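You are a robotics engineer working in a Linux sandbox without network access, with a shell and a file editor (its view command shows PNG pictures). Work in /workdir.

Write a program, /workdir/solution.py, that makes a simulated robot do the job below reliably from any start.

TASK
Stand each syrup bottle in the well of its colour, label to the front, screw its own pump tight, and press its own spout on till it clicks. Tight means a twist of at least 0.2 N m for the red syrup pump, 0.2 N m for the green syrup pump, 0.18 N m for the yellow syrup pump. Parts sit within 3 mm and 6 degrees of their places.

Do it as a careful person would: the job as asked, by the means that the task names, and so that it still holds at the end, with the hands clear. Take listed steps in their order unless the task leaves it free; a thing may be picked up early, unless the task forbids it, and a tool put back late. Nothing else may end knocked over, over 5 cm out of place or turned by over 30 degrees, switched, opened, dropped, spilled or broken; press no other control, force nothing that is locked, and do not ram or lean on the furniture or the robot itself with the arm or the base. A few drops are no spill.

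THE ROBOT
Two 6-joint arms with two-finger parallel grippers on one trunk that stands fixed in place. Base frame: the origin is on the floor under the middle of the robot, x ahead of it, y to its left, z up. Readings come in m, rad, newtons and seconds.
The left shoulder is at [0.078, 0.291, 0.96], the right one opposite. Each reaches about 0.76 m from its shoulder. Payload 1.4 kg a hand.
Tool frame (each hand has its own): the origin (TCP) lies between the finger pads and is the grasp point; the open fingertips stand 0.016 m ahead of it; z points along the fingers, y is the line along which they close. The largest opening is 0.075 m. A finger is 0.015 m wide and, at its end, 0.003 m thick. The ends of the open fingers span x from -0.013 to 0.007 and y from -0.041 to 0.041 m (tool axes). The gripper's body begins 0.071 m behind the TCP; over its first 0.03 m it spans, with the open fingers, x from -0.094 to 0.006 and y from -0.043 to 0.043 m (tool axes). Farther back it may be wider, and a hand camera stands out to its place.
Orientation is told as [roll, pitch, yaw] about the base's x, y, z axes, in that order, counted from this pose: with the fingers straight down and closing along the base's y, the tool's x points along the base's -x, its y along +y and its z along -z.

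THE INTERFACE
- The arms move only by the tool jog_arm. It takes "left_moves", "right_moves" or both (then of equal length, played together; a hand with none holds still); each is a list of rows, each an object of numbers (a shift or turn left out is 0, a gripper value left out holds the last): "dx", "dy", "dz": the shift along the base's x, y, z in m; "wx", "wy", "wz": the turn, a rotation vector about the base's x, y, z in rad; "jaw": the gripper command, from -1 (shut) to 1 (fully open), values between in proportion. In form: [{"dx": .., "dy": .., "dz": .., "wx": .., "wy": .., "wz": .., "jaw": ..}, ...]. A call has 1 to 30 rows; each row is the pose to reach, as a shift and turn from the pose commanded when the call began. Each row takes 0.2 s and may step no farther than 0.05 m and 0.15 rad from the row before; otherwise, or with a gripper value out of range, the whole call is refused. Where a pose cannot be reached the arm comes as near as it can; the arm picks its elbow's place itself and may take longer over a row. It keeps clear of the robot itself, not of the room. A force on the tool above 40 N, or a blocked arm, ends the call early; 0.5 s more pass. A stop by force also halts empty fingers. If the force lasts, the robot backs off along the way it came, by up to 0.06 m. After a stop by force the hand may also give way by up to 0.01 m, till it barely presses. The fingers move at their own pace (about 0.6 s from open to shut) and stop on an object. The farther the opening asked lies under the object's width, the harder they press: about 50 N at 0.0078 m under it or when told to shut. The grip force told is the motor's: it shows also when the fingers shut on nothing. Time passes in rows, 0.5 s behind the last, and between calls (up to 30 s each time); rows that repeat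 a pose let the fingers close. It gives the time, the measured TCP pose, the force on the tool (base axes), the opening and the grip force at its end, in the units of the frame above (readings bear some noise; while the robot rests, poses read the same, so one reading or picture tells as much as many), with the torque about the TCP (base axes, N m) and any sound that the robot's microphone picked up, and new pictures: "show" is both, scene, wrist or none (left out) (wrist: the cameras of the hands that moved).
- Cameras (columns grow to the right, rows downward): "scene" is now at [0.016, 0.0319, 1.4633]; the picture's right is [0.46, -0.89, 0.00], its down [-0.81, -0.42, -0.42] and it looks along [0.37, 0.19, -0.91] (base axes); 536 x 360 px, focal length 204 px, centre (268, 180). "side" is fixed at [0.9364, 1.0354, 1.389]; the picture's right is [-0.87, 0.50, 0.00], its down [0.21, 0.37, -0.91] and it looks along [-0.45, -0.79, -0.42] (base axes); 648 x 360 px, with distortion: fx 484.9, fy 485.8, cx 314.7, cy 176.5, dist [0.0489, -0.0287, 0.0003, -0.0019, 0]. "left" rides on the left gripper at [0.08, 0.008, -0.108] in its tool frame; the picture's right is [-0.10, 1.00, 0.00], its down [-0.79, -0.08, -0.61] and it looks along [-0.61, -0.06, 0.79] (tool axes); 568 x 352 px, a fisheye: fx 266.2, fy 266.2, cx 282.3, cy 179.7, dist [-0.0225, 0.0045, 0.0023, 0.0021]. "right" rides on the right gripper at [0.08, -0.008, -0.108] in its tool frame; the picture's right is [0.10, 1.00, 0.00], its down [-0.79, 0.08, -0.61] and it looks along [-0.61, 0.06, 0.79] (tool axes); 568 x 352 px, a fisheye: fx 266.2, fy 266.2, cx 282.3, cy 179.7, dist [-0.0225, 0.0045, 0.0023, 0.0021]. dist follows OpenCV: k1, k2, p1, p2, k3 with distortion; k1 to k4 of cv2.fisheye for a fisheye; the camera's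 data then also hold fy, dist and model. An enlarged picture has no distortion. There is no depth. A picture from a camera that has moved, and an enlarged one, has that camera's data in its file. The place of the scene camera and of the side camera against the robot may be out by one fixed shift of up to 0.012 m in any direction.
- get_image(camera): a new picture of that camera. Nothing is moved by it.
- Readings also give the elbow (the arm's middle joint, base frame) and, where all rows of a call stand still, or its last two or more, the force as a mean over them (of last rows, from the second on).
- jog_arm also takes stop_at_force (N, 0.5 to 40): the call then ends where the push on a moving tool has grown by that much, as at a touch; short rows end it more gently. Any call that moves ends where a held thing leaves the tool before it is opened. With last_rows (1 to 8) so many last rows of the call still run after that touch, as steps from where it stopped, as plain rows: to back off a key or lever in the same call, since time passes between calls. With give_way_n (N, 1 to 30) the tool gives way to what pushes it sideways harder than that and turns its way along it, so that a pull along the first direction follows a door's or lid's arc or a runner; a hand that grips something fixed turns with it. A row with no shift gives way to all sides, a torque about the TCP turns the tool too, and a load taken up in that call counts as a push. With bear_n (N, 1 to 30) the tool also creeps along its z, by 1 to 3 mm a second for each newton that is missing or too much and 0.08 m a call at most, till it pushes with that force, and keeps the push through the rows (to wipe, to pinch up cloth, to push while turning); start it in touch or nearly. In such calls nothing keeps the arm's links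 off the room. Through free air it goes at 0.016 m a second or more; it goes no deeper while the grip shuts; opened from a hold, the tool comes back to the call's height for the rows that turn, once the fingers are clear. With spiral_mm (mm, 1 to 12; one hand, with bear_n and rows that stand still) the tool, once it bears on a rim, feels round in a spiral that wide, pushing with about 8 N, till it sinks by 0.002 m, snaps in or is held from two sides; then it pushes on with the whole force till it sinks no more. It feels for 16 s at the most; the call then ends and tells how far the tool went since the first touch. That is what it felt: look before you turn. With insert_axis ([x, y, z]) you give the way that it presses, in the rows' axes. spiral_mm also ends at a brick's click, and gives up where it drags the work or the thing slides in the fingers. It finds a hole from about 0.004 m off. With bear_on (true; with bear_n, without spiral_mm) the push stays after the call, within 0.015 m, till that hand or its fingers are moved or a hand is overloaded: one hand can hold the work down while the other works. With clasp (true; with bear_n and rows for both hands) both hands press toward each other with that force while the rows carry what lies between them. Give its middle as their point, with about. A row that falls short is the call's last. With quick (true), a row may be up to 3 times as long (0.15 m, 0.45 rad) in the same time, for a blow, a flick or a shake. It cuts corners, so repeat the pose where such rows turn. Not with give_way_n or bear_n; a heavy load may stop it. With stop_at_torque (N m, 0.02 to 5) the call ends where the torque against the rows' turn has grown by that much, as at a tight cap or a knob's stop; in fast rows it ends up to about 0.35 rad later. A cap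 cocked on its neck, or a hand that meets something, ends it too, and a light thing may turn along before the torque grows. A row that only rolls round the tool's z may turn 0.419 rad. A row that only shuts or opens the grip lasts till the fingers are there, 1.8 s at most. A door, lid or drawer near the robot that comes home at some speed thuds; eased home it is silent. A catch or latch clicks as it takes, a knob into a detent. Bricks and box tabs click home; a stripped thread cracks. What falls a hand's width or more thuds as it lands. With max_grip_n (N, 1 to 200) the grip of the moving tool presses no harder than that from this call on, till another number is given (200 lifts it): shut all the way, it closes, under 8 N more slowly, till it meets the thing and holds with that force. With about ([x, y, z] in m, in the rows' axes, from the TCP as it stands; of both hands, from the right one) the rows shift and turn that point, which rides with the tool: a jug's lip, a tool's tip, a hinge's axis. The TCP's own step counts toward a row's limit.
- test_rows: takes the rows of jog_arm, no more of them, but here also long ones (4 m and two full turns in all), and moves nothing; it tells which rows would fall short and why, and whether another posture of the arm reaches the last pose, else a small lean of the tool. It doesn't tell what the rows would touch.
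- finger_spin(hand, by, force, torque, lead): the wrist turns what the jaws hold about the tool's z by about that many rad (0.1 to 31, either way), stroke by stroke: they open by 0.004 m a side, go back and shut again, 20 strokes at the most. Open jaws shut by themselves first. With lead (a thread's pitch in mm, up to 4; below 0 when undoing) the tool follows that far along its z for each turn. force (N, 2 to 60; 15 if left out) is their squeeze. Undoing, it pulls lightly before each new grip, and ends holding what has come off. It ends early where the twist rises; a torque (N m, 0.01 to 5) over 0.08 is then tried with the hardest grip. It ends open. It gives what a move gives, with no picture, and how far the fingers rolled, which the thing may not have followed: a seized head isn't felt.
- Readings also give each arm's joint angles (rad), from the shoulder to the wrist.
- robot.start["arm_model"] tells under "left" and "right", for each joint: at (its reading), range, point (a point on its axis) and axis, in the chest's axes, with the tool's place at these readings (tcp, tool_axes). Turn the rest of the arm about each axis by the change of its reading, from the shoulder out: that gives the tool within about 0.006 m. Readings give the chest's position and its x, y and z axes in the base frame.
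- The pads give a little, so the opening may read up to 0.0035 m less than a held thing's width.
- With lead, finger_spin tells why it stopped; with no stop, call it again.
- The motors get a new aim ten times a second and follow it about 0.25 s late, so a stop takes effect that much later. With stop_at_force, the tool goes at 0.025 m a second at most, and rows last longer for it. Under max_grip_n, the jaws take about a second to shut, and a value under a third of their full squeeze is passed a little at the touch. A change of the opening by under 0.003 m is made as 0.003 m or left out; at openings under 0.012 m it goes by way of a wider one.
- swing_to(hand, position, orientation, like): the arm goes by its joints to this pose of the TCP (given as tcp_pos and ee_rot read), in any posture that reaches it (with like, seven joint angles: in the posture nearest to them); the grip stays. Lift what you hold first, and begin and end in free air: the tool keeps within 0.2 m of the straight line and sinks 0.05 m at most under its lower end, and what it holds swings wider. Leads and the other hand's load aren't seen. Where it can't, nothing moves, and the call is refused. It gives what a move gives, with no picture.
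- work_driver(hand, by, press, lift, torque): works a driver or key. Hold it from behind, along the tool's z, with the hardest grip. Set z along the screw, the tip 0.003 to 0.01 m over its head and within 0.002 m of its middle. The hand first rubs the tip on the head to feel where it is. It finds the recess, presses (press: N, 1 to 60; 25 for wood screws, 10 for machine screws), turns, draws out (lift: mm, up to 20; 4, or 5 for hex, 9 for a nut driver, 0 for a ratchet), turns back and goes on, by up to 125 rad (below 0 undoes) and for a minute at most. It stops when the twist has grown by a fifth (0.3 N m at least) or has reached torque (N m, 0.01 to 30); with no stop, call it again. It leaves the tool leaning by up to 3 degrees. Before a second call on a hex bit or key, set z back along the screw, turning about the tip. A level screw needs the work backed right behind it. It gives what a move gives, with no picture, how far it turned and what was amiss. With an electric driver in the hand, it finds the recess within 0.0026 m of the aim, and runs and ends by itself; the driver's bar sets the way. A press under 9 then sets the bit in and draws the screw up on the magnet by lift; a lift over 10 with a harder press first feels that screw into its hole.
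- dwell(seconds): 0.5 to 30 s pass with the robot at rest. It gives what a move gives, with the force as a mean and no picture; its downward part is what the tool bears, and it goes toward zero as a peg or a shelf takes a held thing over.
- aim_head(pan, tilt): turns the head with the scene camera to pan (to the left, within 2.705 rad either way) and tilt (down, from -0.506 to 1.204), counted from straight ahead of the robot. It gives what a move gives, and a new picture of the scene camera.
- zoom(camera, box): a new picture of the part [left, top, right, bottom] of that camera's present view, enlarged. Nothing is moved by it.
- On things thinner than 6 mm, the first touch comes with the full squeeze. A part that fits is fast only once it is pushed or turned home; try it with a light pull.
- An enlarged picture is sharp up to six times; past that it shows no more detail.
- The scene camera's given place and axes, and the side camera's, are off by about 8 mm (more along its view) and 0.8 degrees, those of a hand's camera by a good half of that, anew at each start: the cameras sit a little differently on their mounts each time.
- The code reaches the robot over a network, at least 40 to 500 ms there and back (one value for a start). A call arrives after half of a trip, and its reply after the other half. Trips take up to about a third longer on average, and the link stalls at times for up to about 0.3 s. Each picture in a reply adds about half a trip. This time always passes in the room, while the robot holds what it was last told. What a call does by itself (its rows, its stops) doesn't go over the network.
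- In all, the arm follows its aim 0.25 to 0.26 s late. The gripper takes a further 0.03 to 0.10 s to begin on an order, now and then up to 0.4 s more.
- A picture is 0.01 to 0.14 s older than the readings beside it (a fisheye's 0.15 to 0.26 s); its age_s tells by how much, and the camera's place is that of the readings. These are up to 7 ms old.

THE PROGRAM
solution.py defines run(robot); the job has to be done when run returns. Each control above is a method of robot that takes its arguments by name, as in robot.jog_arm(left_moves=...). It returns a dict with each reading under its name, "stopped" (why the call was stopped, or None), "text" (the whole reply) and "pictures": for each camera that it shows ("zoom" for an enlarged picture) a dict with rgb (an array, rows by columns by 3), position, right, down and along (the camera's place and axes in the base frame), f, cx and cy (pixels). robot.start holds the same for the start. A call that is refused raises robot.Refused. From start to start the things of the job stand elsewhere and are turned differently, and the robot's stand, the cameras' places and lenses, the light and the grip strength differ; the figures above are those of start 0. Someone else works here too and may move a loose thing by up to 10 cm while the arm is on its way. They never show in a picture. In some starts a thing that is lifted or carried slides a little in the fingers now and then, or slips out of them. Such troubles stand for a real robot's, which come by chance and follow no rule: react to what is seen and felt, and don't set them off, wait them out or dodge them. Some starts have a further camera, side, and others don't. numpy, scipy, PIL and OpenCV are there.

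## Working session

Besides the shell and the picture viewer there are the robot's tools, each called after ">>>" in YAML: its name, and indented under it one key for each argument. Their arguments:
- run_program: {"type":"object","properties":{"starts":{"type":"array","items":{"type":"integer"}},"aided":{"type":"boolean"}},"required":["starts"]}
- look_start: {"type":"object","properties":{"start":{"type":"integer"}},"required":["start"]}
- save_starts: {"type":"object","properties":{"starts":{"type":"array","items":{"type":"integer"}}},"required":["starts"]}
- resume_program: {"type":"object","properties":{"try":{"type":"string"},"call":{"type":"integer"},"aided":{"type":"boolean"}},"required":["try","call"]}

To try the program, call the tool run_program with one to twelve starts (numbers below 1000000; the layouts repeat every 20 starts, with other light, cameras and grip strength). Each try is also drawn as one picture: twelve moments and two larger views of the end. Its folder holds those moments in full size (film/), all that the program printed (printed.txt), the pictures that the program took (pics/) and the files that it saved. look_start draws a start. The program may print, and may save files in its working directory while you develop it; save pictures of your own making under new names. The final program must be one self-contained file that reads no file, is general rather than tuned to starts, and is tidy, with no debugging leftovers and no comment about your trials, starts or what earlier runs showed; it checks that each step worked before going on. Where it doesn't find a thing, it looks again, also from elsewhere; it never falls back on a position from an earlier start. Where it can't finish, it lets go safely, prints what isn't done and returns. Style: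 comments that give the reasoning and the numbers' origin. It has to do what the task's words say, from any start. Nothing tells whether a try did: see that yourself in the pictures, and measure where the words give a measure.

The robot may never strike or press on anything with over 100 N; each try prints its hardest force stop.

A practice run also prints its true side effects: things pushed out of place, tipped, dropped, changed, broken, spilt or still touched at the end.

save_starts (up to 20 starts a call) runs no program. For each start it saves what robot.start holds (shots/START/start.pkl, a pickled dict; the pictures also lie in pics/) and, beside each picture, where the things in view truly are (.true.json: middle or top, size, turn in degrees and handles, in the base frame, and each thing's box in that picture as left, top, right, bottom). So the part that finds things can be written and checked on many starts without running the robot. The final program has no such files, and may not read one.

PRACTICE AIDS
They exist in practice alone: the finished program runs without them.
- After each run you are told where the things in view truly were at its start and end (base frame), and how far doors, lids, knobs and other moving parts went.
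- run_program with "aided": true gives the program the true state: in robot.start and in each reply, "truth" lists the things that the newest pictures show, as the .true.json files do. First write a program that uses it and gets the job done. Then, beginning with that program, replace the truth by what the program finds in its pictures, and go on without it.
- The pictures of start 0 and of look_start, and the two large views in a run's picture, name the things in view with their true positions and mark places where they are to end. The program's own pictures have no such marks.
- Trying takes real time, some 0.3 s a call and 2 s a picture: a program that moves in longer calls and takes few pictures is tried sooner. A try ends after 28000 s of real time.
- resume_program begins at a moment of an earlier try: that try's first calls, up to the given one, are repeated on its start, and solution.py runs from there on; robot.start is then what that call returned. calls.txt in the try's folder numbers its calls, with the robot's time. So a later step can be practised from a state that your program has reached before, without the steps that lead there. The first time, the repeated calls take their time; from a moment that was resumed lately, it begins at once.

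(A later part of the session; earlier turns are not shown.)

```bash
cd /workdir; ls; ls src dev; wc -l src/*.py dev/*.py; cat dev/build.sh; cat src/a_geom.py src/b_shapes.py
```

```text
dev
pics
runs
shots
solution.py
src
start0
tmp
dev:
ba.py
base.py
build.sh
d1.py
d2.py
d3.py
d4.py
d5.py
d6.py
dims.py
e1.py
e2.py
e3.py
e4.py
e5.py
fd.py
fv.py
gb1.py
gb2.py
gb3.py
gba.py
harness.py
kin.py
lib.py
look.py
mont.py
rb.py
reach.py
rect.py
summ.py
summ2.py
t1.py
t10.py
t11.py
t12.py
t13.py
t2.py
t3.py
t4.py
t5.py
t6.py
t7.py
t8.py
t9.py
v0.py
wl.py
x1.py
x10.py
x11.py
x12.py
x13.py
x2.py
x3.py
x4.py
x5.py
x6.py
x7.py
x8.py
x9.py

src:
a_geom.py
b_shapes.py
c_vision.py
d_arm.py
e_things.py
f_plan.py
g_hands.py
   117 src/a_geom.py
   173 src/b_shapes.py
   252 src/c_vision.py
   200 src/d_arm.py
   113 src/e_things.py
   117 src/f_plan.py
   201 src/g_hands.py
    53 dev/ba.py
    43 dev/base.py
    23 dev/d1.py
    14 dev/d2.py
    13 dev/d3.py
    22 dev/d4.py
    14 dev/d5.py
    49 dev/d6.py
    46 dev/dims.py
    29 dev/e1.py
    46 dev/e2.py
    25 dev/e3.py
    12 dev/e4.py
    33 dev/e5.py
    10 dev/fd.py
    15 dev/fv.py
    20 dev/gb1.py
    20 dev/gb2.py
    19 dev/gb3.py
    62 dev/gba.py
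    74 dev/harness.py
    36 dev/kin.py
    29 dev/lib.py
     6 dev/look.py
    13 dev/mont.py
    15 dev/rb.py
    21 dev/reach.py
    11 dev/rect.py
    10 dev/summ.py
    10 dev/summ2.py
    28 dev/t1.py
    44 dev/t10.py
    13 dev/t11.py
     9 dev/t12.py
     7 dev/t13.py
    25 dev/t2.py
    35 dev/t3.py
    29 dev/t4.py
    18 dev/t5.py
    11 dev/t6.py
    11 dev/t7.py
    30 dev/t8.py
    12 dev/t9.py
    55 dev/v0.py
    17 dev/wl.py
    29 dev/x1.py
    33 dev/x10.py
    20 dev/x11.py
    30 dev/x12.py
    15 dev/x13.py
    14 dev/x2.py
    29 dev/x3.py
    51 dev/x4.py
    14 dev/x5.py
    27 dev/x6.py
    23 dev/x7.py
    30 dev/x8.py
    24 dev/x9.py
  2649 total
#!/bin/bash
# build.sh [experiment file] : solution.py with the harness
cd /workdir
python3 - "$@" <<'P'
import glob,sys
s="\n\n".join(open(f).read() for f in sorted(glob.glob('src/[a-y]_*.py')))
for a in sys.argv[1:]:
    if a!='final': s+="\n\n"+open('dev/'+a).read()
if 'final' not in sys.argv: s+=open('dev/harness.py').read()
open('solution.py','w').write(s); compile(s,'solution.py','exec')
P
import itertools
from collections import namedtuple

import cv2
import numpy as np
from scipy.spatial.transform import Rotation

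MM = 1e-3
DEG = np.pi / 180
COLOURS = ("red", "green", "yellow")
UP = np.array([0.0, 0.0, 1.0])


class Setback(Exception):
    """A step has not worked."""


# ---------------------------------------------------------------- poses (4 x 4 matrices)

def turn(vector):
    return Rotation.from_rotvec(vector).as_matrix()


def turn_vector(matrix):
    return Rotation.from_matrix(matrix[:3, :3]).as_rotvec()


def squared(axes):
    """The rotation that is nearest to these rounded axes."""
    left, _, right = np.linalg.svd(axes)
    return left @ right


def frame(place=(0, 0, 0), axes=np.eye(3)):
    pose = np.eye(4)
    pose[:3, :3], pose[:3, 3] = axes, place
    return pose


def upright(place, yaw=0.0):
    return frame(place, turn(yaw * UP))


def inverse(pose):
    return frame(-pose[:3, :3].T @ pose[:3, 3], pose[:3, :3].T)


def carry(pose, points):
    return np.asarray(points) @ pose[:3, :3].T + pose[:3, 3]


def each(matrices, vectors):
    return (matrices @ vectors[..., None])[..., 0]


def raised(pose, height):
    return frame(height * UP) @ pose


def offset(start, end):
    """The shift and the turn (about the pose's own origin, in base axes) between two poses."""
    return np.r_[end[:3, 3] - start[:3, 3], turn_vector(end[:3, :3] @ start[:3, :3].T)]


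def nudged(poses, by):
    poses = poses.copy()
    poses[..., :3, 3] += by[:3]
    poses[..., :3, :3] = turn(by[3:]) @ poses[..., :3, :3]
    return poses


def between(path, shift, angle):
    """Poses along a path, without its first, no farther apart than this shift and angle."""
    poses = []
    for start, end in zip(path, path[1:]):
        steps = max(1, int(np.ceil(max(np.divide(apart(start, end), (shift, angle))))))
        poses += [nudged(start, offset(start, end) * (k + 1) / steps) for k in range(steps)]
    return poses


def unit(vector):
    return vector / np.linalg.norm(vector, axis=-1, keepdims=True)


def wrap(angle):
    return (angle + np.pi) % (2 * np.pi) - np.pi


def heading(angle):
    return np.array([np.cos(angle), np.sin(angle), 0.0])


def yaw_of(pose):
    """The turn about the vertical of a pose that is nearly upright."""
    return np.arctan2(pose[1, 0] - pose[0, 1], pose[0, 0] + pose[1, 1])


def level(pose):
    return upright(pose[:3, 3], yaw_of(pose))


def swing(start, end):
    """The smallest rotation that takes one direction to another."""
    axis = np.cross(unit(start), unit(end))
    size = np.linalg.norm(axis)
    return turn(axis * np.arctan2(size, unit(start) @ unit(end)) / max(size, 1e-12))


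def lean_of(pose):
    return np.arccos(np.clip(pose[2, 2], -1, 1))


def apart(a, b):
    """The distance and the angle between two poses."""
    return np.linalg.norm(a[:3, 3] - b[:3, 3]), np.linalg.norm(turn_vector(inverse(a) @ b))


# ---------------------------------------------------------------- the things' shapes
#
# A shape is a list of convex pieces, each a cloud of points with a paint. All sizes are in mm,
# measured in enlarged pictures. A thing's z is up and its x points from its front to its back.
# A piece hides the outline of the pieces of its own and of lower layers. One with a `facing`
# is flat and shows from that side only. A "cover" only hides. Two paints are mere lines, which
# hide nothing: "edge" stands for any contrast at all, and "rim" for a thin bright line.

Piece = namedtuple("Piece", "points paint layer facing")
LINES = ("edge", "rim")

TABLE = 0.730
TRAY = TABLE + 4 * MM           # a tray's floor
STAND_TOP = TABLE + 37 * MM
RACK_TOP = TABLE + 103 * MM
PITCH = 85 * MM                 # of the wells, and of the rack's holes
WELL_DEPTH = 28 * MM
BOTTLE_WIDTH = 48 * MM
BOTTLE_HEIGHT = 120 * MM
COLLAR_WIDTH = 33 * MM
TUBE_LENGTH = 95 * MM           # below the collar's lower edge, the pump's origin
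PUMP_LOOSE = 114 * MM           # the pump's origin over the bottle's foot, on the thread's start
PUMP_TIGHT = 105 * MM           # and three turns later
STEM_TIP = 43.7 * MM            # over the pump's origin
SPOUT_HOME = 34 * MM
HEAD_WIDTH = 28 * MM


def piece(points, paint, layer=0, facing=None):
    return Piece(np.array(points, float) * MM, paint, layer, facing)


def ring(radius, z, square=0.0):
    """A circle, or with `square` a square of that half-width whose corners have that radius."""
    angles = (np.arange(48) + 0.5) * np.pi / 24
    around = np.c_[np.cos(angles), np.sin(angles)]
    return np.c_[around * radius + np.sign(around) * max(square - radius, 0), np.full(48, z)]


def drum(radius, low, high):
    return np.vstack([ring(radius, low), ring(radius, high)])


def rod(start, end, radius):
    circle = ring(radius, 0) @ swing(UP, np.subtract(end, start)).T
    return np.vstack([circle + start, circle + end])


def box(xs, ys, zs):
    return np.array(list(itertools.product(xs, ys, zs)), float)


def placed(shape, pose, paint=None, rise=0):
    """A shape as a part of a larger one."""
    return [Piece(carry(pose, p.points), paint or p.paint, p.layer + rise,
                  None if p.facing is None else pose[:3, :3] @ p.facing) for p in shape]


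def well(colour):
    """Where a bottle's foot belongs, seen from the middle of the stand's top."""
    return frame([0, (1 - COLOURS.index(colour)) * PITCH, -WELL_DEPTH])


def holes():
    """Where pumps hang, seen from the middle of the rack's top."""
    return [frame([k * PITCH, 0, 0]) for k in (-1, 0, 1)]


def stand_shape():
    shape = [piece(box((-40.9, 40.9), (-123.9, 123.9), (-27.5, 0)), "wood"),
             piece(box((-40.9, 40.9), (-123.9, 123.9), (0,)), "edge", 1)]
    for colour in COLOURS:
        y = well(colour)[1, 3] / MM
        shape += [piece(box((-24.85, 24.85), (y - 24.85, y + 24.85), (0,)), "edge", 2),
                  piece(box((-39, -29), (y - 27, y + 27), (0.4,)), colour, 2),
                  piece(box((-41.4,), (y - 26.8, y + 26.8), (-22.6, -5)), colour, 2, (-1, 0, 0))]
    return shape


def bottle_shape(colour=None, whole=True):
    """The bottle, or the part that shows above a well; without a colour, the glass alone."""
    low = 1 if whole else WELL_DEPTH / MM
    shape = [piece(np.vstack([ring(7.3, low, 24.05), ring(7.3, 88, 24.05), ring(13, 103)]), "glass"),
             piece(drum(13, 103, 120), "glass"),
             piece(ring(12, 120), "rim", 1)]
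    if whole:
        shape.append(piece(ring(7.3, -0.3, 22.8), "rim", 1))
    if colour:
        shape.append(piece(box((-24.2,), (-16.9, 16.9), (38.3, 81.8)), colour, 2, (-1, 0, 0)))
    return shape


def pump_shape(colour, whole=True):
    """The pump, or the part that shows above the rack or a bottle."""
    shape = [piece(drum(16.6, 0, 18.05), colour, 1),
             piece(drum(9.1, 18, 24.05), colour, 1),
             piece(ring(16.6, 18.05), "edge", 2),
             piece(drum(6.5, 24, 34.05), "white", 2),
             piece(np.vstack([drum(4, 34, 42), ring(2.8, 43.7)]), "white", 2)]
    if whole:
        shape += [piece(drum(3, -95, -24), "white"),
                  piece(np.vstack([drum(7, -17, 0), ring(3, -24)]), "cover")]
    return shape


def spout_shape(colour):
    return [piece(drum(7.9, 0, 10.8), colour),
            piece(np.vstack([drum(13.95, 10.8, 19.9), ring(12, 21.9)]), colour),
            piece(ring(12, 21.9), "edge", 1),
            piece(rod((-12, 0, 15.95), (-35.3, 0, 15.2), 3.8), colour),
            piece(rod((-35.3, 0, 15.5), (-40.1, 0, 8.9), 3.7), colour)]


def rack_shape():
    shape = [piece(box((-118, 118), (-22, 22), (-6.3, 0)), "white", 1),
             piece(box((-118, 118), (-22, 22), (0,)), "edge", 2)]
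    shape += [piece(carry(hole, ring(8.5, 0) * MM) / MM, "edge", 2) for hole in holes()]
    return shape + [piece(box((118 * end, 112 * end), (-22, 22), (-99, -6.3)), "white")
                    for end in (-1, 1)]


def finger_shape(opening):
    """Both fingers in the tool's frame: the thin end, and the wedge behind it."""
    shape = []
    for side in (-1, 1):
        def cut(z, back, inner, outer):
            return box((back, 5), side * (opening / MM / 2 + np.array([inner, outer])), (z,))
        knee = cut(-11, -31, 1, 7.7)
        shape += [piece(np.vstack([cut(16, -6, 0.1, 2.8), cut(2, -18.5, 0.1, 4), knee]), "black"),
                  piece(np.vstack([knee, cut(-50, -63, 2.9, 23.8)]), "black")]
    return shape


def outline(shape, eye, step):
    """Points on the shape's edges as they show from `eye`, about `step` apart.

    Gives the points, their tangents and their paints. A convex piece's edge is the hull of its
    picture; that is taken through a lens aimed at the shape, so that no point lies behind it.
    """
    lens = swing(UP, unit(np.vstack([p.points for p in shape]) - eye).mean(0))

    def flat(points):
        rays = (points - eye) @ lens
        return rays[:, :2] / np.maximum(rays[:, 2:], 1e-3)

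    loops = []
    for p in shape:
        if p.facing is None or unit(eye - p.points.mean(0)) @ p.facing > 0.15:
            hull = cv2.convexHull(np.float32(flat(p.points) * 1e3), returnPoints=False)[:, 0]
            loop = p.points[np.r_[hull, hull[0]]]
            corners = flat(loop)
            outward = unit(np.diff(corners, axis=0) @ [[0, -1], [1, 0]] + 1e-12)
            loops.append((p, loop, outward, (outward * corners[1:]).sum(1)))
    points, tangents, paints = [np.zeros((0, 3))], [np.zeros((0, 3))], []
    for p, loop, _, _ in loops:
        if p.paint == "cover":
            continue
        run = np.r_[0, np.cumsum(np.linalg.norm(np.diff(loop, axis=0), axis=1))]
        stops = np.arange(step / 2, run[-1], step)
        side = np.searchsorted(run, stops) - 1
        along = unit(loop[side + 1] - loop[side])
        spots = loop[side] + along * (stops - run[side])[:, None]
        seen = np.ones(len(spots), bool)
        margin = 0.5 * MM / np.linalg.norm(spots.mean(0) - eye)
        for other, _, outward, reach in loops:
            if other is not p and other.layer >= p.layer and other.paint not in LINES:
                seen &= (flat(spots) @ outward.T - reach).max(1) > margin
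        points.append(spots[seen])
        tangents.append(along[seen])
        paints += [p.paint] * seen.sum()
    return np.vstack(points), np.vstack(tangents), np.array(paints)
```

```bash
cd /workdir; cat src/c_vision.py
```

```text
# ---------------------------------------------------------------- fitting shapes to pictures

Fit = namedtuple("Fit", "pose score shown merit")
PAINTS = COLOURS + ("wood", "glass", "rim", "white", "black")
SEARCHED = 160          # outline points that a coarse search scores
NO_FIT = Fit(None, 0.0, 0.0, -np.inf)


def ramp(values, low, high):
    return np.clip((values - low) / (high - low), 0, 1)


def sample(image, pixels):
    return cv2.remap(image, np.float32(pixels), None, cv2.INTER_LINEAR,
                     borderMode=cv2.BORDER_REPLICATE)


def freedom(lean, yaw, across, height, pivot=(0, 0, 0), azimuth=0.0):
    """How far a pose may be out, as one-sigma twists in the thing's own frame.

    `lean` and `across` may be pairs, for the axis along the azimuth and the one square to it.
    """
    both = np.ones(2)
    twists = np.kron(np.eye(2), turn(azimuth * UP)) * np.r_[lean * both, yaw, across * both, height]
    twists[3:, :3] = np.cross(pivot, twists[:3, :3].T).T
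    return twists


def twisted(pose, twist):
    return pose @ frame(twist[3:], turn(twist[:3]))


def camera_of(picture):
    return frame(picture["position"],
                 squared(np.c_[picture["right"], picture["down"], picture["along"]]))


class View:
    """A picture without distortion, taken from `eye`. Shapes are posed in the camera's frame."""

    def __init__(self, picture):
        self.focal = picture["f"]
        self.centre = np.array([picture["cx"], picture["cy"]]) - 0.5
        self.eye = camera_of(picture)
        self.rgb = cv2.GaussianBlur(np.float32(picture["rgb"]), (0, 0), 0.8)
        self.size = np.array(self.rgb.shape[1::-1])
        self.open = np.ones(self.rgb.shape[:2], np.uint8)
        self.maps = self.paint_maps()

    def paint_maps(self):
        """For each paint, a picture that is higher by about 1 inside it than outside."""
        # The table, the card and the floor are grey, which tells the light's cast.
        pixels = self.rgb[::4, ::4].reshape(-1, 3)
        top, low = pixels.max(1), pixels.min(1)
        grey = pixels[(low > 45) & (top < 240) & (low > 0.8 * top)]
        cast = np.median(grey / grey.mean(1, keepdims=True), 0) if len(grey) > 200 else np.ones(3)
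        r, g, b = cv2.split(self.rgb / np.float32(cast))
        top, low = np.maximum(np.maximum(r, g), b) + 8, np.minimum(np.minimum(r, g), b) + 8
        # Hue is the colour's lead over the other channels as a share of the brightness, so
        # shade leaves it alone. The pink trays reach 0.3 in red and the wood 0.45 in yellow.
        warm = (np.minimum(r, g) - b) / top
        tan = ramp(r - g, -0.04 * top, 0.02 * top)
        return {"red": ramp((r - np.maximum(g, b)) / top, 0.3, 0.5) * ramp(warm, 0.3, 0.2),
                "green": ramp((g - np.maximum(r, b)) / top, 0.1, 0.3),
                "yellow": ramp(warm, 0.3, 0.52) * tan,
                "pink": ramp((r - g) / top, 0.08, 0.2) * ramp(warm, 0.1, 0.04),
                "grey": ramp(low / top, 0.75, 0.9),
                "wood": ramp(warm, 0.06, 0.18) * tan,
                # Frosted glass adds a white haze, which lifts the darkest channel by a tenth.
                "glass": np.log(low) / 0.12,
                "rim": np.log(low) / 0.1,
                "white": np.log(low) / 0.5,
                "black": -np.log(top) / 0.6}

    def project(self, points):
        return points[..., :2] / np.maximum(points[..., 2:], 1e-3) * self.focal + self.centre

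    def pixels(self, spots):
        return self.project(carry(inverse(self.eye), spots))

    def spot(self, pixel, height):
        """The point of this height in the base frame that a pixel shows."""
        ray = self.eye[:3, :3] @ np.r_[(pixel - self.centre) / self.focal, 1]
        return self.eye[:3, 3] + ray * (height - self.eye[2, 3]) / min(ray[2], -1e-3)

    def blobs(self, paint):
        """The middle pixels of the patches of this paint."""
        patches = np.uint8(self.maps[paint] > 0.5) * self.open
        _, _, stats, middles = cv2.connectedComponentsWithStats(patches)
        return middles[1:][stats[1:, cv2.CC_STAT_AREA] >= 20]

    def hide(self, shape, pose, margin=1.5 * MM):
        """Leaves what lies behind this shape out of all later fits."""
        for p in shape:
            points = carry(pose, p.points)
            if points[:, 2].min() > 0.01:
                hull = cv2.convexHull(np.int32(self.project(points)))
                cv2.fillConvexPoly(self.open, hull, 0)
                width = 2 * margin * self.focal / points[:, 2].mean()
                cv2.polylines(self.open, [hull], True, 0, max(1, int(width)))

    def shows(self, pixels):
        spots = np.clip(np.int32(pixels + 0.5), 0, self.size - 1)
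        inside = ((pixels > 2) & (pixels < self.size - 3)).all(-1)
        return inside & (self.open[spots[..., 1], spots[..., 0]] > 0)

    def edges(self, shape, pose, step):
        """The outline's points, their pixels, their outward normals there and their paints."""
        points, tangents, paints = outline(shape, inverse(pose)[:3, 3], step)
        ahead = carry(pose, points)[:, 2] > 0.02
        points, tangents, paints = points[ahead], tangents[ahead], paints[ahead]
        pixels = self.project(carry(pose, points))
        along = self.project(carry(pose, points + 0.1 * MM * tangents)) - pixels
        return points, pixels, unit(along @ [[0, -1], [1, 0]] + 1e-12), paints

    def contrast(self, shape, pose, twists, reach):
        """For each twist of the pose, how well the paints end where the outline says.

        The paints are compared `reach` inside and outside of the outline.
        """
        points, _, normals, paints = self.edges(shape, pose, 2 * MM)
        chosen = np.flatnonzero(np.isin(paints, PAINTS))
        if len(chosen) < 8:
            return np.zeros(len(twists))
        chosen = chosen[::len(chosen) // SEARCHED + 1]
        points, normals, paints = points[chosen], normals[chosen], paints[chosen]
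        spread = max(1.0, reach * self.focal / np.median(carry(pose, points)[:, 2]))
        axes = np.float32(pose[:3, :3] @ turn(twists[:, :3]))
        places = np.float32(carry(pose, twists[:, 3:]))
        total, weights = 0.0, 0.0
        for paint in set(paints):
            mine = paints == paint
            pixels = np.float32(self.project(
                np.float32(points[mine]) @ axes.transpose(0, 2, 1) + places[:, None]))
            level = self.blurred(paint, spread / 2)
            inner, outer = (sample(level, pixels + np.float32(s * spread * normals[mine]))
                            for s in (-1, 1))
            if paint == "rim":
                inner, outer = sample(level, pixels), np.maximum(inner, outer)
            # Chance edges match glass far more often than they match a colour.
            weight = 0.5 if paint in ("glass", "wood") else 1.0
            total += weight * (np.clip(inner - outer, -0.3, 1) * self.shows(pixels)).sum(1)
            weights += weight * mine.sum()
        return total / weights

    def blurred(self, paint, sigma):
        key = (paint, round(2 * np.log2(sigma)))
        if key not in self.maps:
            self.maps[key] = cv2.GaussianBlur(self.maps[paint], (0, 0), 2 ** (key[1] / 2))
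        return self.maps[key]

    def search(self, shape, pose, free, tries):
        """The best pose within about 2.5 sigma: random poses, then ever finer ones near the best."""
        chance = np.random.default_rng(0)
        amounts = chance.normal(size=(tries, 6)) * 1.2
        amounts[0] = 0
        arm = np.ptp(np.vstack([p.points for p in shape]), axis=0).max() / 2
        moves = np.linalg.norm(free[3:], axis=0) + arm * np.linalg.norm(free[:3], axis=0)
        for reach in (3 * MM, 2.4 * MM, 1.8 * MM, 1.3 * MM, 1 * MM):
            scores = self.contrast(shape, pose, amounts @ free.T, reach)
            scores -= 0.004 * (amounts ** 2).sum(1)
            best = amounts[np.argsort(-scores)[:16]]
            steps = np.minimum(0.5, 0.8 * reach / np.maximum(moves, 1e-9))
            amounts = np.repeat(best, min(60, tries // 16), 0)
            amounts = np.vstack([best, amounts + chance.normal(size=amounts.shape) * steps])
        return twisted(pose, free @ best[0]), scores.max()

    def nearest_edges(self, pixels, normals, paints, span, depth):
        """How far along each normal the fitting edge lies, and whether there is one."""
        offsets = np.arange(-span - 2, span + 2.1, 0.5)
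        lines = pixels[:, None] + offsets[:, None] * normals[:, None]
        sideways = (normals @ [[0, 1], [-1, 0]])[:, None]

        def profile(image, out=0.0):
            return sum(sample(image, lines + out * normals[:, None] + s * sideways)
                       for s in (-1.5, 0, 1.5)) / 3

        rgb = profile(self.rgb)
        slope = np.linalg.norm(rgb[:, 5:-3] - rgb[:, 3:-5], axis=2)
        merit = ramp(slope, 2, 14)
        for paint in set(paints) & set(PAINTS):
            mine = paints == paint
            level = profile(self.maps[paint])[mine]
            # A white part in shade may also be darker than what lies behind it.
            merit[mine] = np.maximum(ramp(level[:, :-8] - level[:, 8:], 0.1, 0.7),
                                     merit[mine] * 0.6 * (paint == "white"))
            if paint == "glass":
                slope[mine] = level[:, 3:-5] - level[:, 5:-3]
            if paint == "rim":
                width = max(2.0, 1.5 * MM * self.focal / depth)
                smooth = self.blurred(paint, width / 4)
                inner, middle, outer = (profile(smooth, s * width)[mine, 4:-4] for s in (-1, 0, 1))
                slope[mine] = middle - (inner + outer) / 2
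                merit[mine] = ramp(middle - np.maximum(inner, outer), 0.0, 0.7)
        before, here, after = slope[:, :-2], slope[:, 1:-1], slope[:, 2:]
        offsets = offsets[5:-5]
        merit = merit[:, 1:-1] * (here >= before) * (here > after)
        merit *= (0.7 + 0.3 * here / (here.max(1, keepdims=True) + 1e-6))
        merit *= np.exp(-(offsets / span) ** 2)
        at = np.arange(len(pixels)), merit.argmax(1)
        peak = (before - after)[at] / np.minimum((before - 2 * here + after)[at], -1e-6)
        return offsets[at[1]] + np.clip(peak, -1, 1) / 4, merit[at] > 0.08

    def refine(self, shape, pose, expected, free, spans):
        """Draws the outline onto the picture's edges, looking for them within ever fewer pixels."""
        stiffness = np.linalg.inv(free @ free.T + 1e-12 * np.eye(6))
        depth = np.linalg.norm(carry(pose, shape[0].points.mean(0)))
        step = np.clip(6 * depth / self.focal, 1 * MM, 4 * MM)
        for span in spans:
            points, pixels, normals, paints = self.edges(shape, pose, step)
            shown = self.shows(pixels)
            if shown.sum() < 20:
                return NO_FIT
            points, pixels, normals, paints = (a[shown] for a in (points, pixels, normals, paints))
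            offsets, found = self.nearest_edges(pixels, normals, paints, span, depth)
            target = (normals * pixels).sum(1) + offsets
            coloured = np.isin(paints, COLOURS)
            # Neighbouring points err together, so each counts as if good to 1.5 px only, and
            # the faint, doubled edges of glass to 3 px.
            trust = 1 / np.where(paints == "glass", 3.0, 1.5) ** 2
            # Only a colour's edge is sure to be the right one when it is found far off.
            doubt = np.where(coloured, span / 3, min(span / 4, 2))
            for _ in range(4):
                seen = carry(pose, points)
                miss = target - (normals * self.project(seen)).sum(1)
                pull = np.c_[normals, -(normals * seen[:, :2]).sum(1) / seen[:, 2]]
                pull = (pull * self.focal / seen[:, 2:]) @ pose[:3, :3]
                slopes = np.c_[np.cross(points, pull), pull]
                weights = found * trust / (1 + (miss / doubt) ** 2)
                back = inverse(pose) @ expected
                strayed = np.r_[turn_vector(back), back[:3, 3]]
                pose = twisted(pose, np.linalg.solve(slopes.T * weights @ slopes + stiffness,
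                                                     slopes.T * weights @ miss + stiffness @ strayed))
        # From close by, the shapes' own errors of half a millimetre come to more than 1.5 px.
        close = max(1.5, 0.5 * MM * self.focal / depth)
        merit = np.average(found * np.exp(-(miss / close) ** 2), weights=trust)
        # The surest paint that is in view decides whether the thing is there at all.
        judges = coloured if coloured.sum() >= 20 else np.ones(len(paints), bool)
        return Fit(pose, (found & (abs(miss) < close))[judges].mean(), shown.mean(),
                   merit - 0.002 * strayed @ stiffness @ strayed)

    def find(self, shape, expected, free, tries=3000):
        """The best fit of a shape near where it is expected."""
        searched = self.search(shape, expected, free, tries)[0]
        wide, narrow = (20, 14, 10, 7, 5, 3.5, 2.5, 2.5), (7, 5, 3.5, 2.5, 2.5)
        return max((self.refine(shape, pose, expected, free, spans)
                    for pose, spans in ((searched, wide), (searched, narrow), (expected, narrow))),
                   key=lambda fit: fit.merit)


def enlarged(robot, camera, low, high):
    return View(robot.zoom(camera=camera, box=[int(v) for v in (*low, *high)])["pictures"]["zoom"])
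```

```bash
cd /workdir; cat src/d_arm.py src/e_things.py
```

```text
# ---------------------------------------------------------------- the arms

FINGERS_DOWN = np.diag([-1.0, 1.0, -1.0])
WIDEST = 75 * MM
# The joints' stiffness in N m per rad, from the torque readings while pressing on a firm top.
STIFFNESS = np.array([200, 320, 220, 30, 17, 7])
MOST_LAG = np.repeat([15 * MM, 3 * DEG], 3)
ROW = ("dx", "dy", "dz", "wx", "wy", "wz")


def angle_about(axis, start, end):
    """The turn about an axis that takes one direction nearest to another."""
    return np.arctan2(np.cross(start, end) @ axis,
                      (start * end).sum(-1) - (start @ axis) * (end @ axis))


class Joints:
    """An arm's chain: a turntable, three parallel hinges, and two wrist axes that cross."""

    def __init__(self, model, chest):
        real = np.any(model["axis"], axis=1)
        self.points = carry(chest, model["point"])[real]
        self.axes = unit(np.array(model["axis"])[real] @ chest[:3, :3].T)
        self.limits = (np.array(model["range"]) - np.array(model["at"])[:, None])[real]
        self.tool = chest @ frame(model["tcp"], squared(np.transpose(model["tool_axes"])))
        last = self.axes[5]
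        self.wrist = self.points[5] + last * ((self.points[4] - self.points[5]) @ last)

    def solve(self, poses):
        """For many tool poses, the joints' turns since the start and the reach that is left."""
        base, shoulder, elbow, knuckle = self.points[:4]
        table, hinge, _, _, fifth, sixth = self.axes
        moves = poses @ inverse(self.tool)
        wrist = each(moves[:, :3, :3], self.wrist) + moves[:, :3, 3]
        q1 = angle_about(table, self.wrist - base, wrist - base)
        back = turn(-q1[:, None] * table)
        wrist, axes = base + each(back, wrist - base), back @ moves[:, :3, :3]
        side = np.sign(np.cross(hinge, sixth) @ fifth)
        pitch = angle_about(hinge, fifth, side * np.cross(hinge, axes @ sixth))
        pitched = turn(pitch[:, None] * hinge)
        axes = pitched.transpose(0, 2, 1) @ axes
        q5 = angle_about(fifth, sixth, axes @ sixth)
        q6 = angle_about(sixth, fifth, turn(-q5[:, None] * fifth) @ axes @ fifth)
        span = wrist + pitched @ (knuckle - self.wrist) - shoulder
        upper, fore = elbow - shoulder, knuckle - elbow
        bend = angle_about(hinge, upper, fore)
        cosine = ((span ** 2).sum(1) - upper @ upper - fore @ fore) / (
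            2 * np.linalg.norm(upper) * np.linalg.norm(fore))
        q3 = np.sign(bend) * np.arccos(np.clip(cosine, -1, 1)) - bend
        q2 = angle_about(hinge, upper + turn(q3[:, None] * hinge) @ fore, span)
        return (np.c_[q1, q2, q3, wrap(pitch - q2 - q3), q5, q6],
                np.linalg.norm(upper) + np.linalg.norm(fore) - np.linalg.norm(span, axis=1))

    def room(self, poses):
        """For many tool poses, how far the joints stay from their limits; below 0 if out of reach."""
        angles, reach = self.solve(poses)
        room = np.minimum(angles - self.limits[:, 0], self.limits[:, 1] - angles).min(1)
        # A nearly straight elbow gains no more reach, so there 3 mm that are left count as a degree.
        return np.minimum(room, (reach - 8 * MM) / (3 * MM) * DEG)

    def jacobian(self, pose):
        """The tool's shift and turn for a turn of each joint."""
        moved, columns = np.eye(4), []
        for point, axis, angle in zip(self.points, self.axes, self.solve(pose[None])[0][0]):
            now = moved[:3, :3] @ axis
            columns.append(np.r_[np.cross(now, pose[:3, 3] - carry(moved, point)), now])
            moved = moved @ frame(point, turn(angle * axis)) @ frame(-point)
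        return np.transpose(columns)


class Arm:
    """One arm. Its true pose is its reading plus an error, which every look measures anew."""

    def __init__(self, robot, side):
        self.robot, self.side = robot, side
        start = robot.start
        chest = frame(start["chest position"], np.transpose(start["chest axes"]))
        self.joints = Joints(start["arm_model"][side], chest)
        self.base = self.joints.points[0]
        self.error = np.zeros(6)
        self.load = self.hold = None    # the thing in the fingers, and its pose in the tool's frame
        self.sounds = []
        self.note(start)
        self.command, self.lag = self.reading, np.zeros(6)
        self.picture = start["pictures"].get(side) or robot.get_image(camera=side)["pictures"][side]
        # Where the camera is said to sit in the tool's frame, and where it is found to sit.
        self.mount = self.camera = inverse(self.reading) @ camera_of(self.picture)

    def __str__(self):
        return f"the {self.side} arm"

    def note(self, reply):
        def value(name):
            return np.array(reply[f"{self.side}_{name}"])
        axes = Rotation.from_euler("xyz", value("ee_rot")).as_matrix() @ FINGERS_DOWN
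        self.reading = frame(value("tcp_pos"), axes)
        self.opening = value("grip_width")
        self.force, self.torque = value("force"), value("ft_torque")
        self.sounds += [reply["heard"]] if reply.get("heard") else []

    @property
    def pose(self):
        return nudged(self.reading, self.error)

    @property
    def load_pose(self):
        return self.pose @ self.hold

    @property
    def slack(self):
        """The command under which the tool would stay where it is without pushing on anything."""
        return nudged(self.reading, self.lag)

    def locate(self, pose):
        self.error = offset(self.reading, pose)

    def room(self, poses):
        return self.joints.room(nudged(poses, -self.error))

    def jog(self, commands, opening=None, **options):
        """Plays these commanded poses as rows; tells why it was stopped, if it was."""
        jaw = {} if opening is None else {"jaw": float(np.clip(2 * opening / WIDEST - 1, -1, 1))}
        for first in range(0, len(commands), 30):
            part = commands[first:first + 30]
            rows = [dict(zip(ROW, offset(self.command, pose).tolist()), **jaw) for pose in part]
            reply = self.robot.jog_arm(**{self.side + "_moves": rows}, **options)
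            self.note(reply)
            stopped = reply["stopped"]
            # A stop takes the command back to where the tool has got.
            self.command = self.slack if stopped else part[-1]
            if self.load and (self.opening < KINDS[self.load.kind].width / 2
                              or "left the tool" in (stopped or "")):
                thing, self.load = self.load, None
                thing.put(None)
                raise Setback(f"{thing} has slipped out of the fingers")
            if stopped:
                return stopped
        return None

    def follow(self, aims, pace, **options):
        """Commands these poses in turn, by about `pace` a row."""
        commands = between([self.command] + aims, pace, min(0.14, 5 * pace))
        # The arm goes on creeping for about a second after its last step.
        return self.jog(commands + commands[-1:] * 3, **options)

    def move(self, poses, pace=30 * MM, touching=False, **options):
        """Brings the tool through these true poses.

        Each move in free air measures how far the soft joints lag, and later moves allow for it.
        """
        if self.room(np.array(poses)).min() < -DEG:
            raise Setback(f"{self} does not reach far enough")
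        stopped = self.follow([nudged(pose, self.lag - self.error) for pose in poses], pace, **options)
        if not touching:
            # A part of the lag is chance, so only a part of each change is taken over.
            self.lag += 0.7 * (offset(self.reading, self.command) - self.lag)
            self.lag = np.clip(self.lag, -MOST_LAG, MOST_LAG)
        return stopped

    def shift(self, by, pace, **options):
        """Moves without a turn, which leaves the wrist's play where it is: the surest small move."""
        return self.follow([frame(by) @ self.command], pace, **options)

    def push(self, slack, force):
        """Pushes straight down with about this force, from the command that pushes with none.

        A command that only went down would also push forward, as the joints give unequally.
        """
        jacobian = self.joints.jacobian(self.reading)
        return self.follow([nudged(slack, jacobian @ (-force * jacobian[2] / STIFFNESS))], 1.5 * MM)

    def settle(self, pose, within):
        """Comes to rest at a pose close by, in spite of the joints' friction."""
        for _ in range(4):
            miss = pose[:3, 3] - self.pose[:3, 3]
            if np.linalg.norm(miss) < within:
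                break
            self.shift(0.7 * miss, 1 * MM)

    def grip(self, opening, **options):
        self.jog([self.command] * 3, opening, **options)

    def view(self, points, margin):
        """An enlarged picture of these points and of `margin` around them, the fingers masked."""
        rays = carry(inverse(self.pose @ self.camera), points)
        sideways = np.linalg.norm(rays[:, :2], axis=1, keepdims=True) + 1e-9
        # In a fisheye the distance from the centre goes with the angle.
        pixels = rays[:, :2] / sideways * np.arctan2(sideways, rays[:, 2:]) * self.picture["f"]
        pixels += self.picture["cx"], self.picture["cy"]
        spare = margin / np.linalg.norm(rays, axis=1).mean() * self.picture["f"]
        size = np.array(self.picture["rgb"].shape[1::-1])
        # The picture's far sides would stretch the rest out of all use.
        side = np.array([size[0] / 5, 0])
        low = np.clip(pixels.min(0) - spare, side, size - side - 60)
        high = np.clip(pixels.max(0) + spare, low + 60, size - side)
        view = enlarged(self.robot, self.side, low, high)
        self.reading = view.eye @ inverse(self.mount)
        view.eye = self.pose @ self.camera
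        view.hide(finger_shape(self.opening), inverse(self.camera))
        return view
# ---------------------------------------------------------------- the things and the room they take

# How each kind is handled: its width between the pads, the pads' height on it, how far it must
# rise to come clear of a seat, and the hand's headings, tilts and sideways leans on it in degrees.
Kind = namedtuple("Kind", "width pads lift headings tilts leans")
KINDS = {
    "bottle": Kind(BOTTLE_WIDTH, 72 * MM, 45 * MM, range(0, 360, 90), (10, 20, 30, 40), (0,)),
    "pump": Kind(COLLAR_WIDTH, 12 * MM, 118 * MM, range(0, 360, 15), range(15, 55, 5), (0,)),
    # The nozzle has to pass between the fingers. A hand that leans can take a spout from close
    # beside the rack; the light spout then squares itself to the pads.
    "spout": Kind(HEAD_WIDTH, 17 * MM, 25 * MM, (-40, -20, 0, 20, 40, 145, 160, 180, 200, 215),
                  (0, 10, 20, 30, 40), (0, -5, 5, -10, 10)),
}
PAD = np.array([1, 0, 10]) * MM     # where the fingers touch a thing, in the tool's frame
GAP = 16 * MM                       # how much wider than a thing the fingers come to it

Column = namedtuple("Column", "middle axes half radius top")


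class Thing:
    """A part, the thing that it sits in or on, if any, and its pose, if that is known."""

    def __init__(self, kind, colour=None):
        self.kind, self.colour = kind, colour
        self.seat = self.local = None
        self.labelled = True    # whether the side of a bottle's label is known
        self.fast = False       # whether it is home: in its well, tight, or clicked

    def __str__(self):
        return f"the {self.colour} {self.kind}" if self.colour else f"the {self.kind}"

    def put(self, pose, seat=None):
        self.seat, self.local = seat, inverse(seat.pose) @ pose if seat else pose

    @property
    def known(self):
        return all(thing.local is not None for thing in [self] + self.supports())

    @property
    def pose(self):
        return self.seat.pose @ self.local if self.seat else self.local

    @property
    def shape(self):
        if self.kind == "bottle":
            return bottle_shape(self.colour if self.labelled else None, whole=self.seat is None)
        if self.kind == "pump":
            return pump_shape(self.colour, whole=self.seat is None)
        if self.kind == "spout":
            return spout_shape(self.colour)
        return {"stand": stand_shape, "rack": rack_shape}[self.kind]()

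    @property
    def points(self):
        return np.vstack([p.points for p in self.shape])

    @property
    def spots(self):
        return carry(self.pose, self.points)

    @property
    def middle(self):
        return self.spots.mean(0)

    def supports(self):
        return [self.seat] + self.seat.supports() if self.seat else []

    @property
    def base(self):
        return ([self] + self.supports())[-1]

    def columns(self):
        """Each solid piece as a rounded column, from its top down to the table."""
        for p in self.shape:
            if p.paint not in LINES and np.ptp(p.points[:, 2]) > 0 and p.facing is None:
                points = carry(self.pose, p.points)
                plan = np.float32(points[:, :2] / MM)
                middle, size, angle = cv2.minAreaRect(plan)
                corners = size[0] * size[1] - cv2.contourArea(cv2.convexHull(plan))
                radius = min(np.sqrt(max(corners, 0) / (4 - np.pi)), min(size) / 2)
                yield Column(np.array(middle) * MM, turn(angle * DEG * UP)[:2, :2],
                             np.array(size) / 2 * MM, radius * MM, points[:, 2].max())


def hand_balls(opening):
    """The hand as balls (x, y, z, radius) in the tool's frame.

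    Those far from the TCP are padded by some 5 mm, which a turn of 2 degrees makes there.
    """
    balls = [(x, y, z, 15) for x in (-84, -57, -31, -4) for y in (-33, 0, 33) for z in (-81, -105)]
    balls += [(-10, 0, -65, 12), (45, 0, -115, 24), (80, -6, -108, 25), (80, 6, -108, 25)]
    for z, thick, xs in ((15, 3, (4, -5)), (2, 6, (3, -16)), (-11, 9, (1, -13, -27)),
                         (-30, 17, (-3, -22, -40)), (-50, 26, (-8, -30, -52))):
        balls += [(x, side * (opening / MM + thick) / 2, z, thick / 2)
                  for x in xs for side in (-1, 1)]
    return np.array(balls) * MM


def gaps(columns, poses, balls):
    """For each pose and column, the least gap to the balls; 0.05 m stands for any wider one."""
    result = np.full((len(poses), len(columns)), 0.05)
    spots = balls[:, :3] @ poses[:, :3, :3].transpose(0, 2, 1) + poses[:, None, :3, 3]
    low, high = (spots - balls[:, 3:]).min(1), (spots + balls[:, 3:]).max(1)
    for k, column in enumerate(columns):
        reach = abs(column.axes) @ column.half + 0.05
        near = ((low < np.r_[column.middle + reach, column.top + 0.05]).all(1)
                & (high[:, :2] > column.middle - reach).all(1))
        out = abs((spots[near, :, :2] - column.middle) @ column.axes) - column.half + column.radius
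        aside = np.hypot(*np.maximum(out, 0).transpose(2, 0, 1)) - column.radius
        above = spots[near, :, 2] - column.top
        gap = np.where((aside > 0) & (above > 0), np.hypot(aside, above), np.maximum(aside, above))
        result[near, k] = np.minimum((gap - balls[:, 3]).min(1, initial=1), 0.05)
    return result
```

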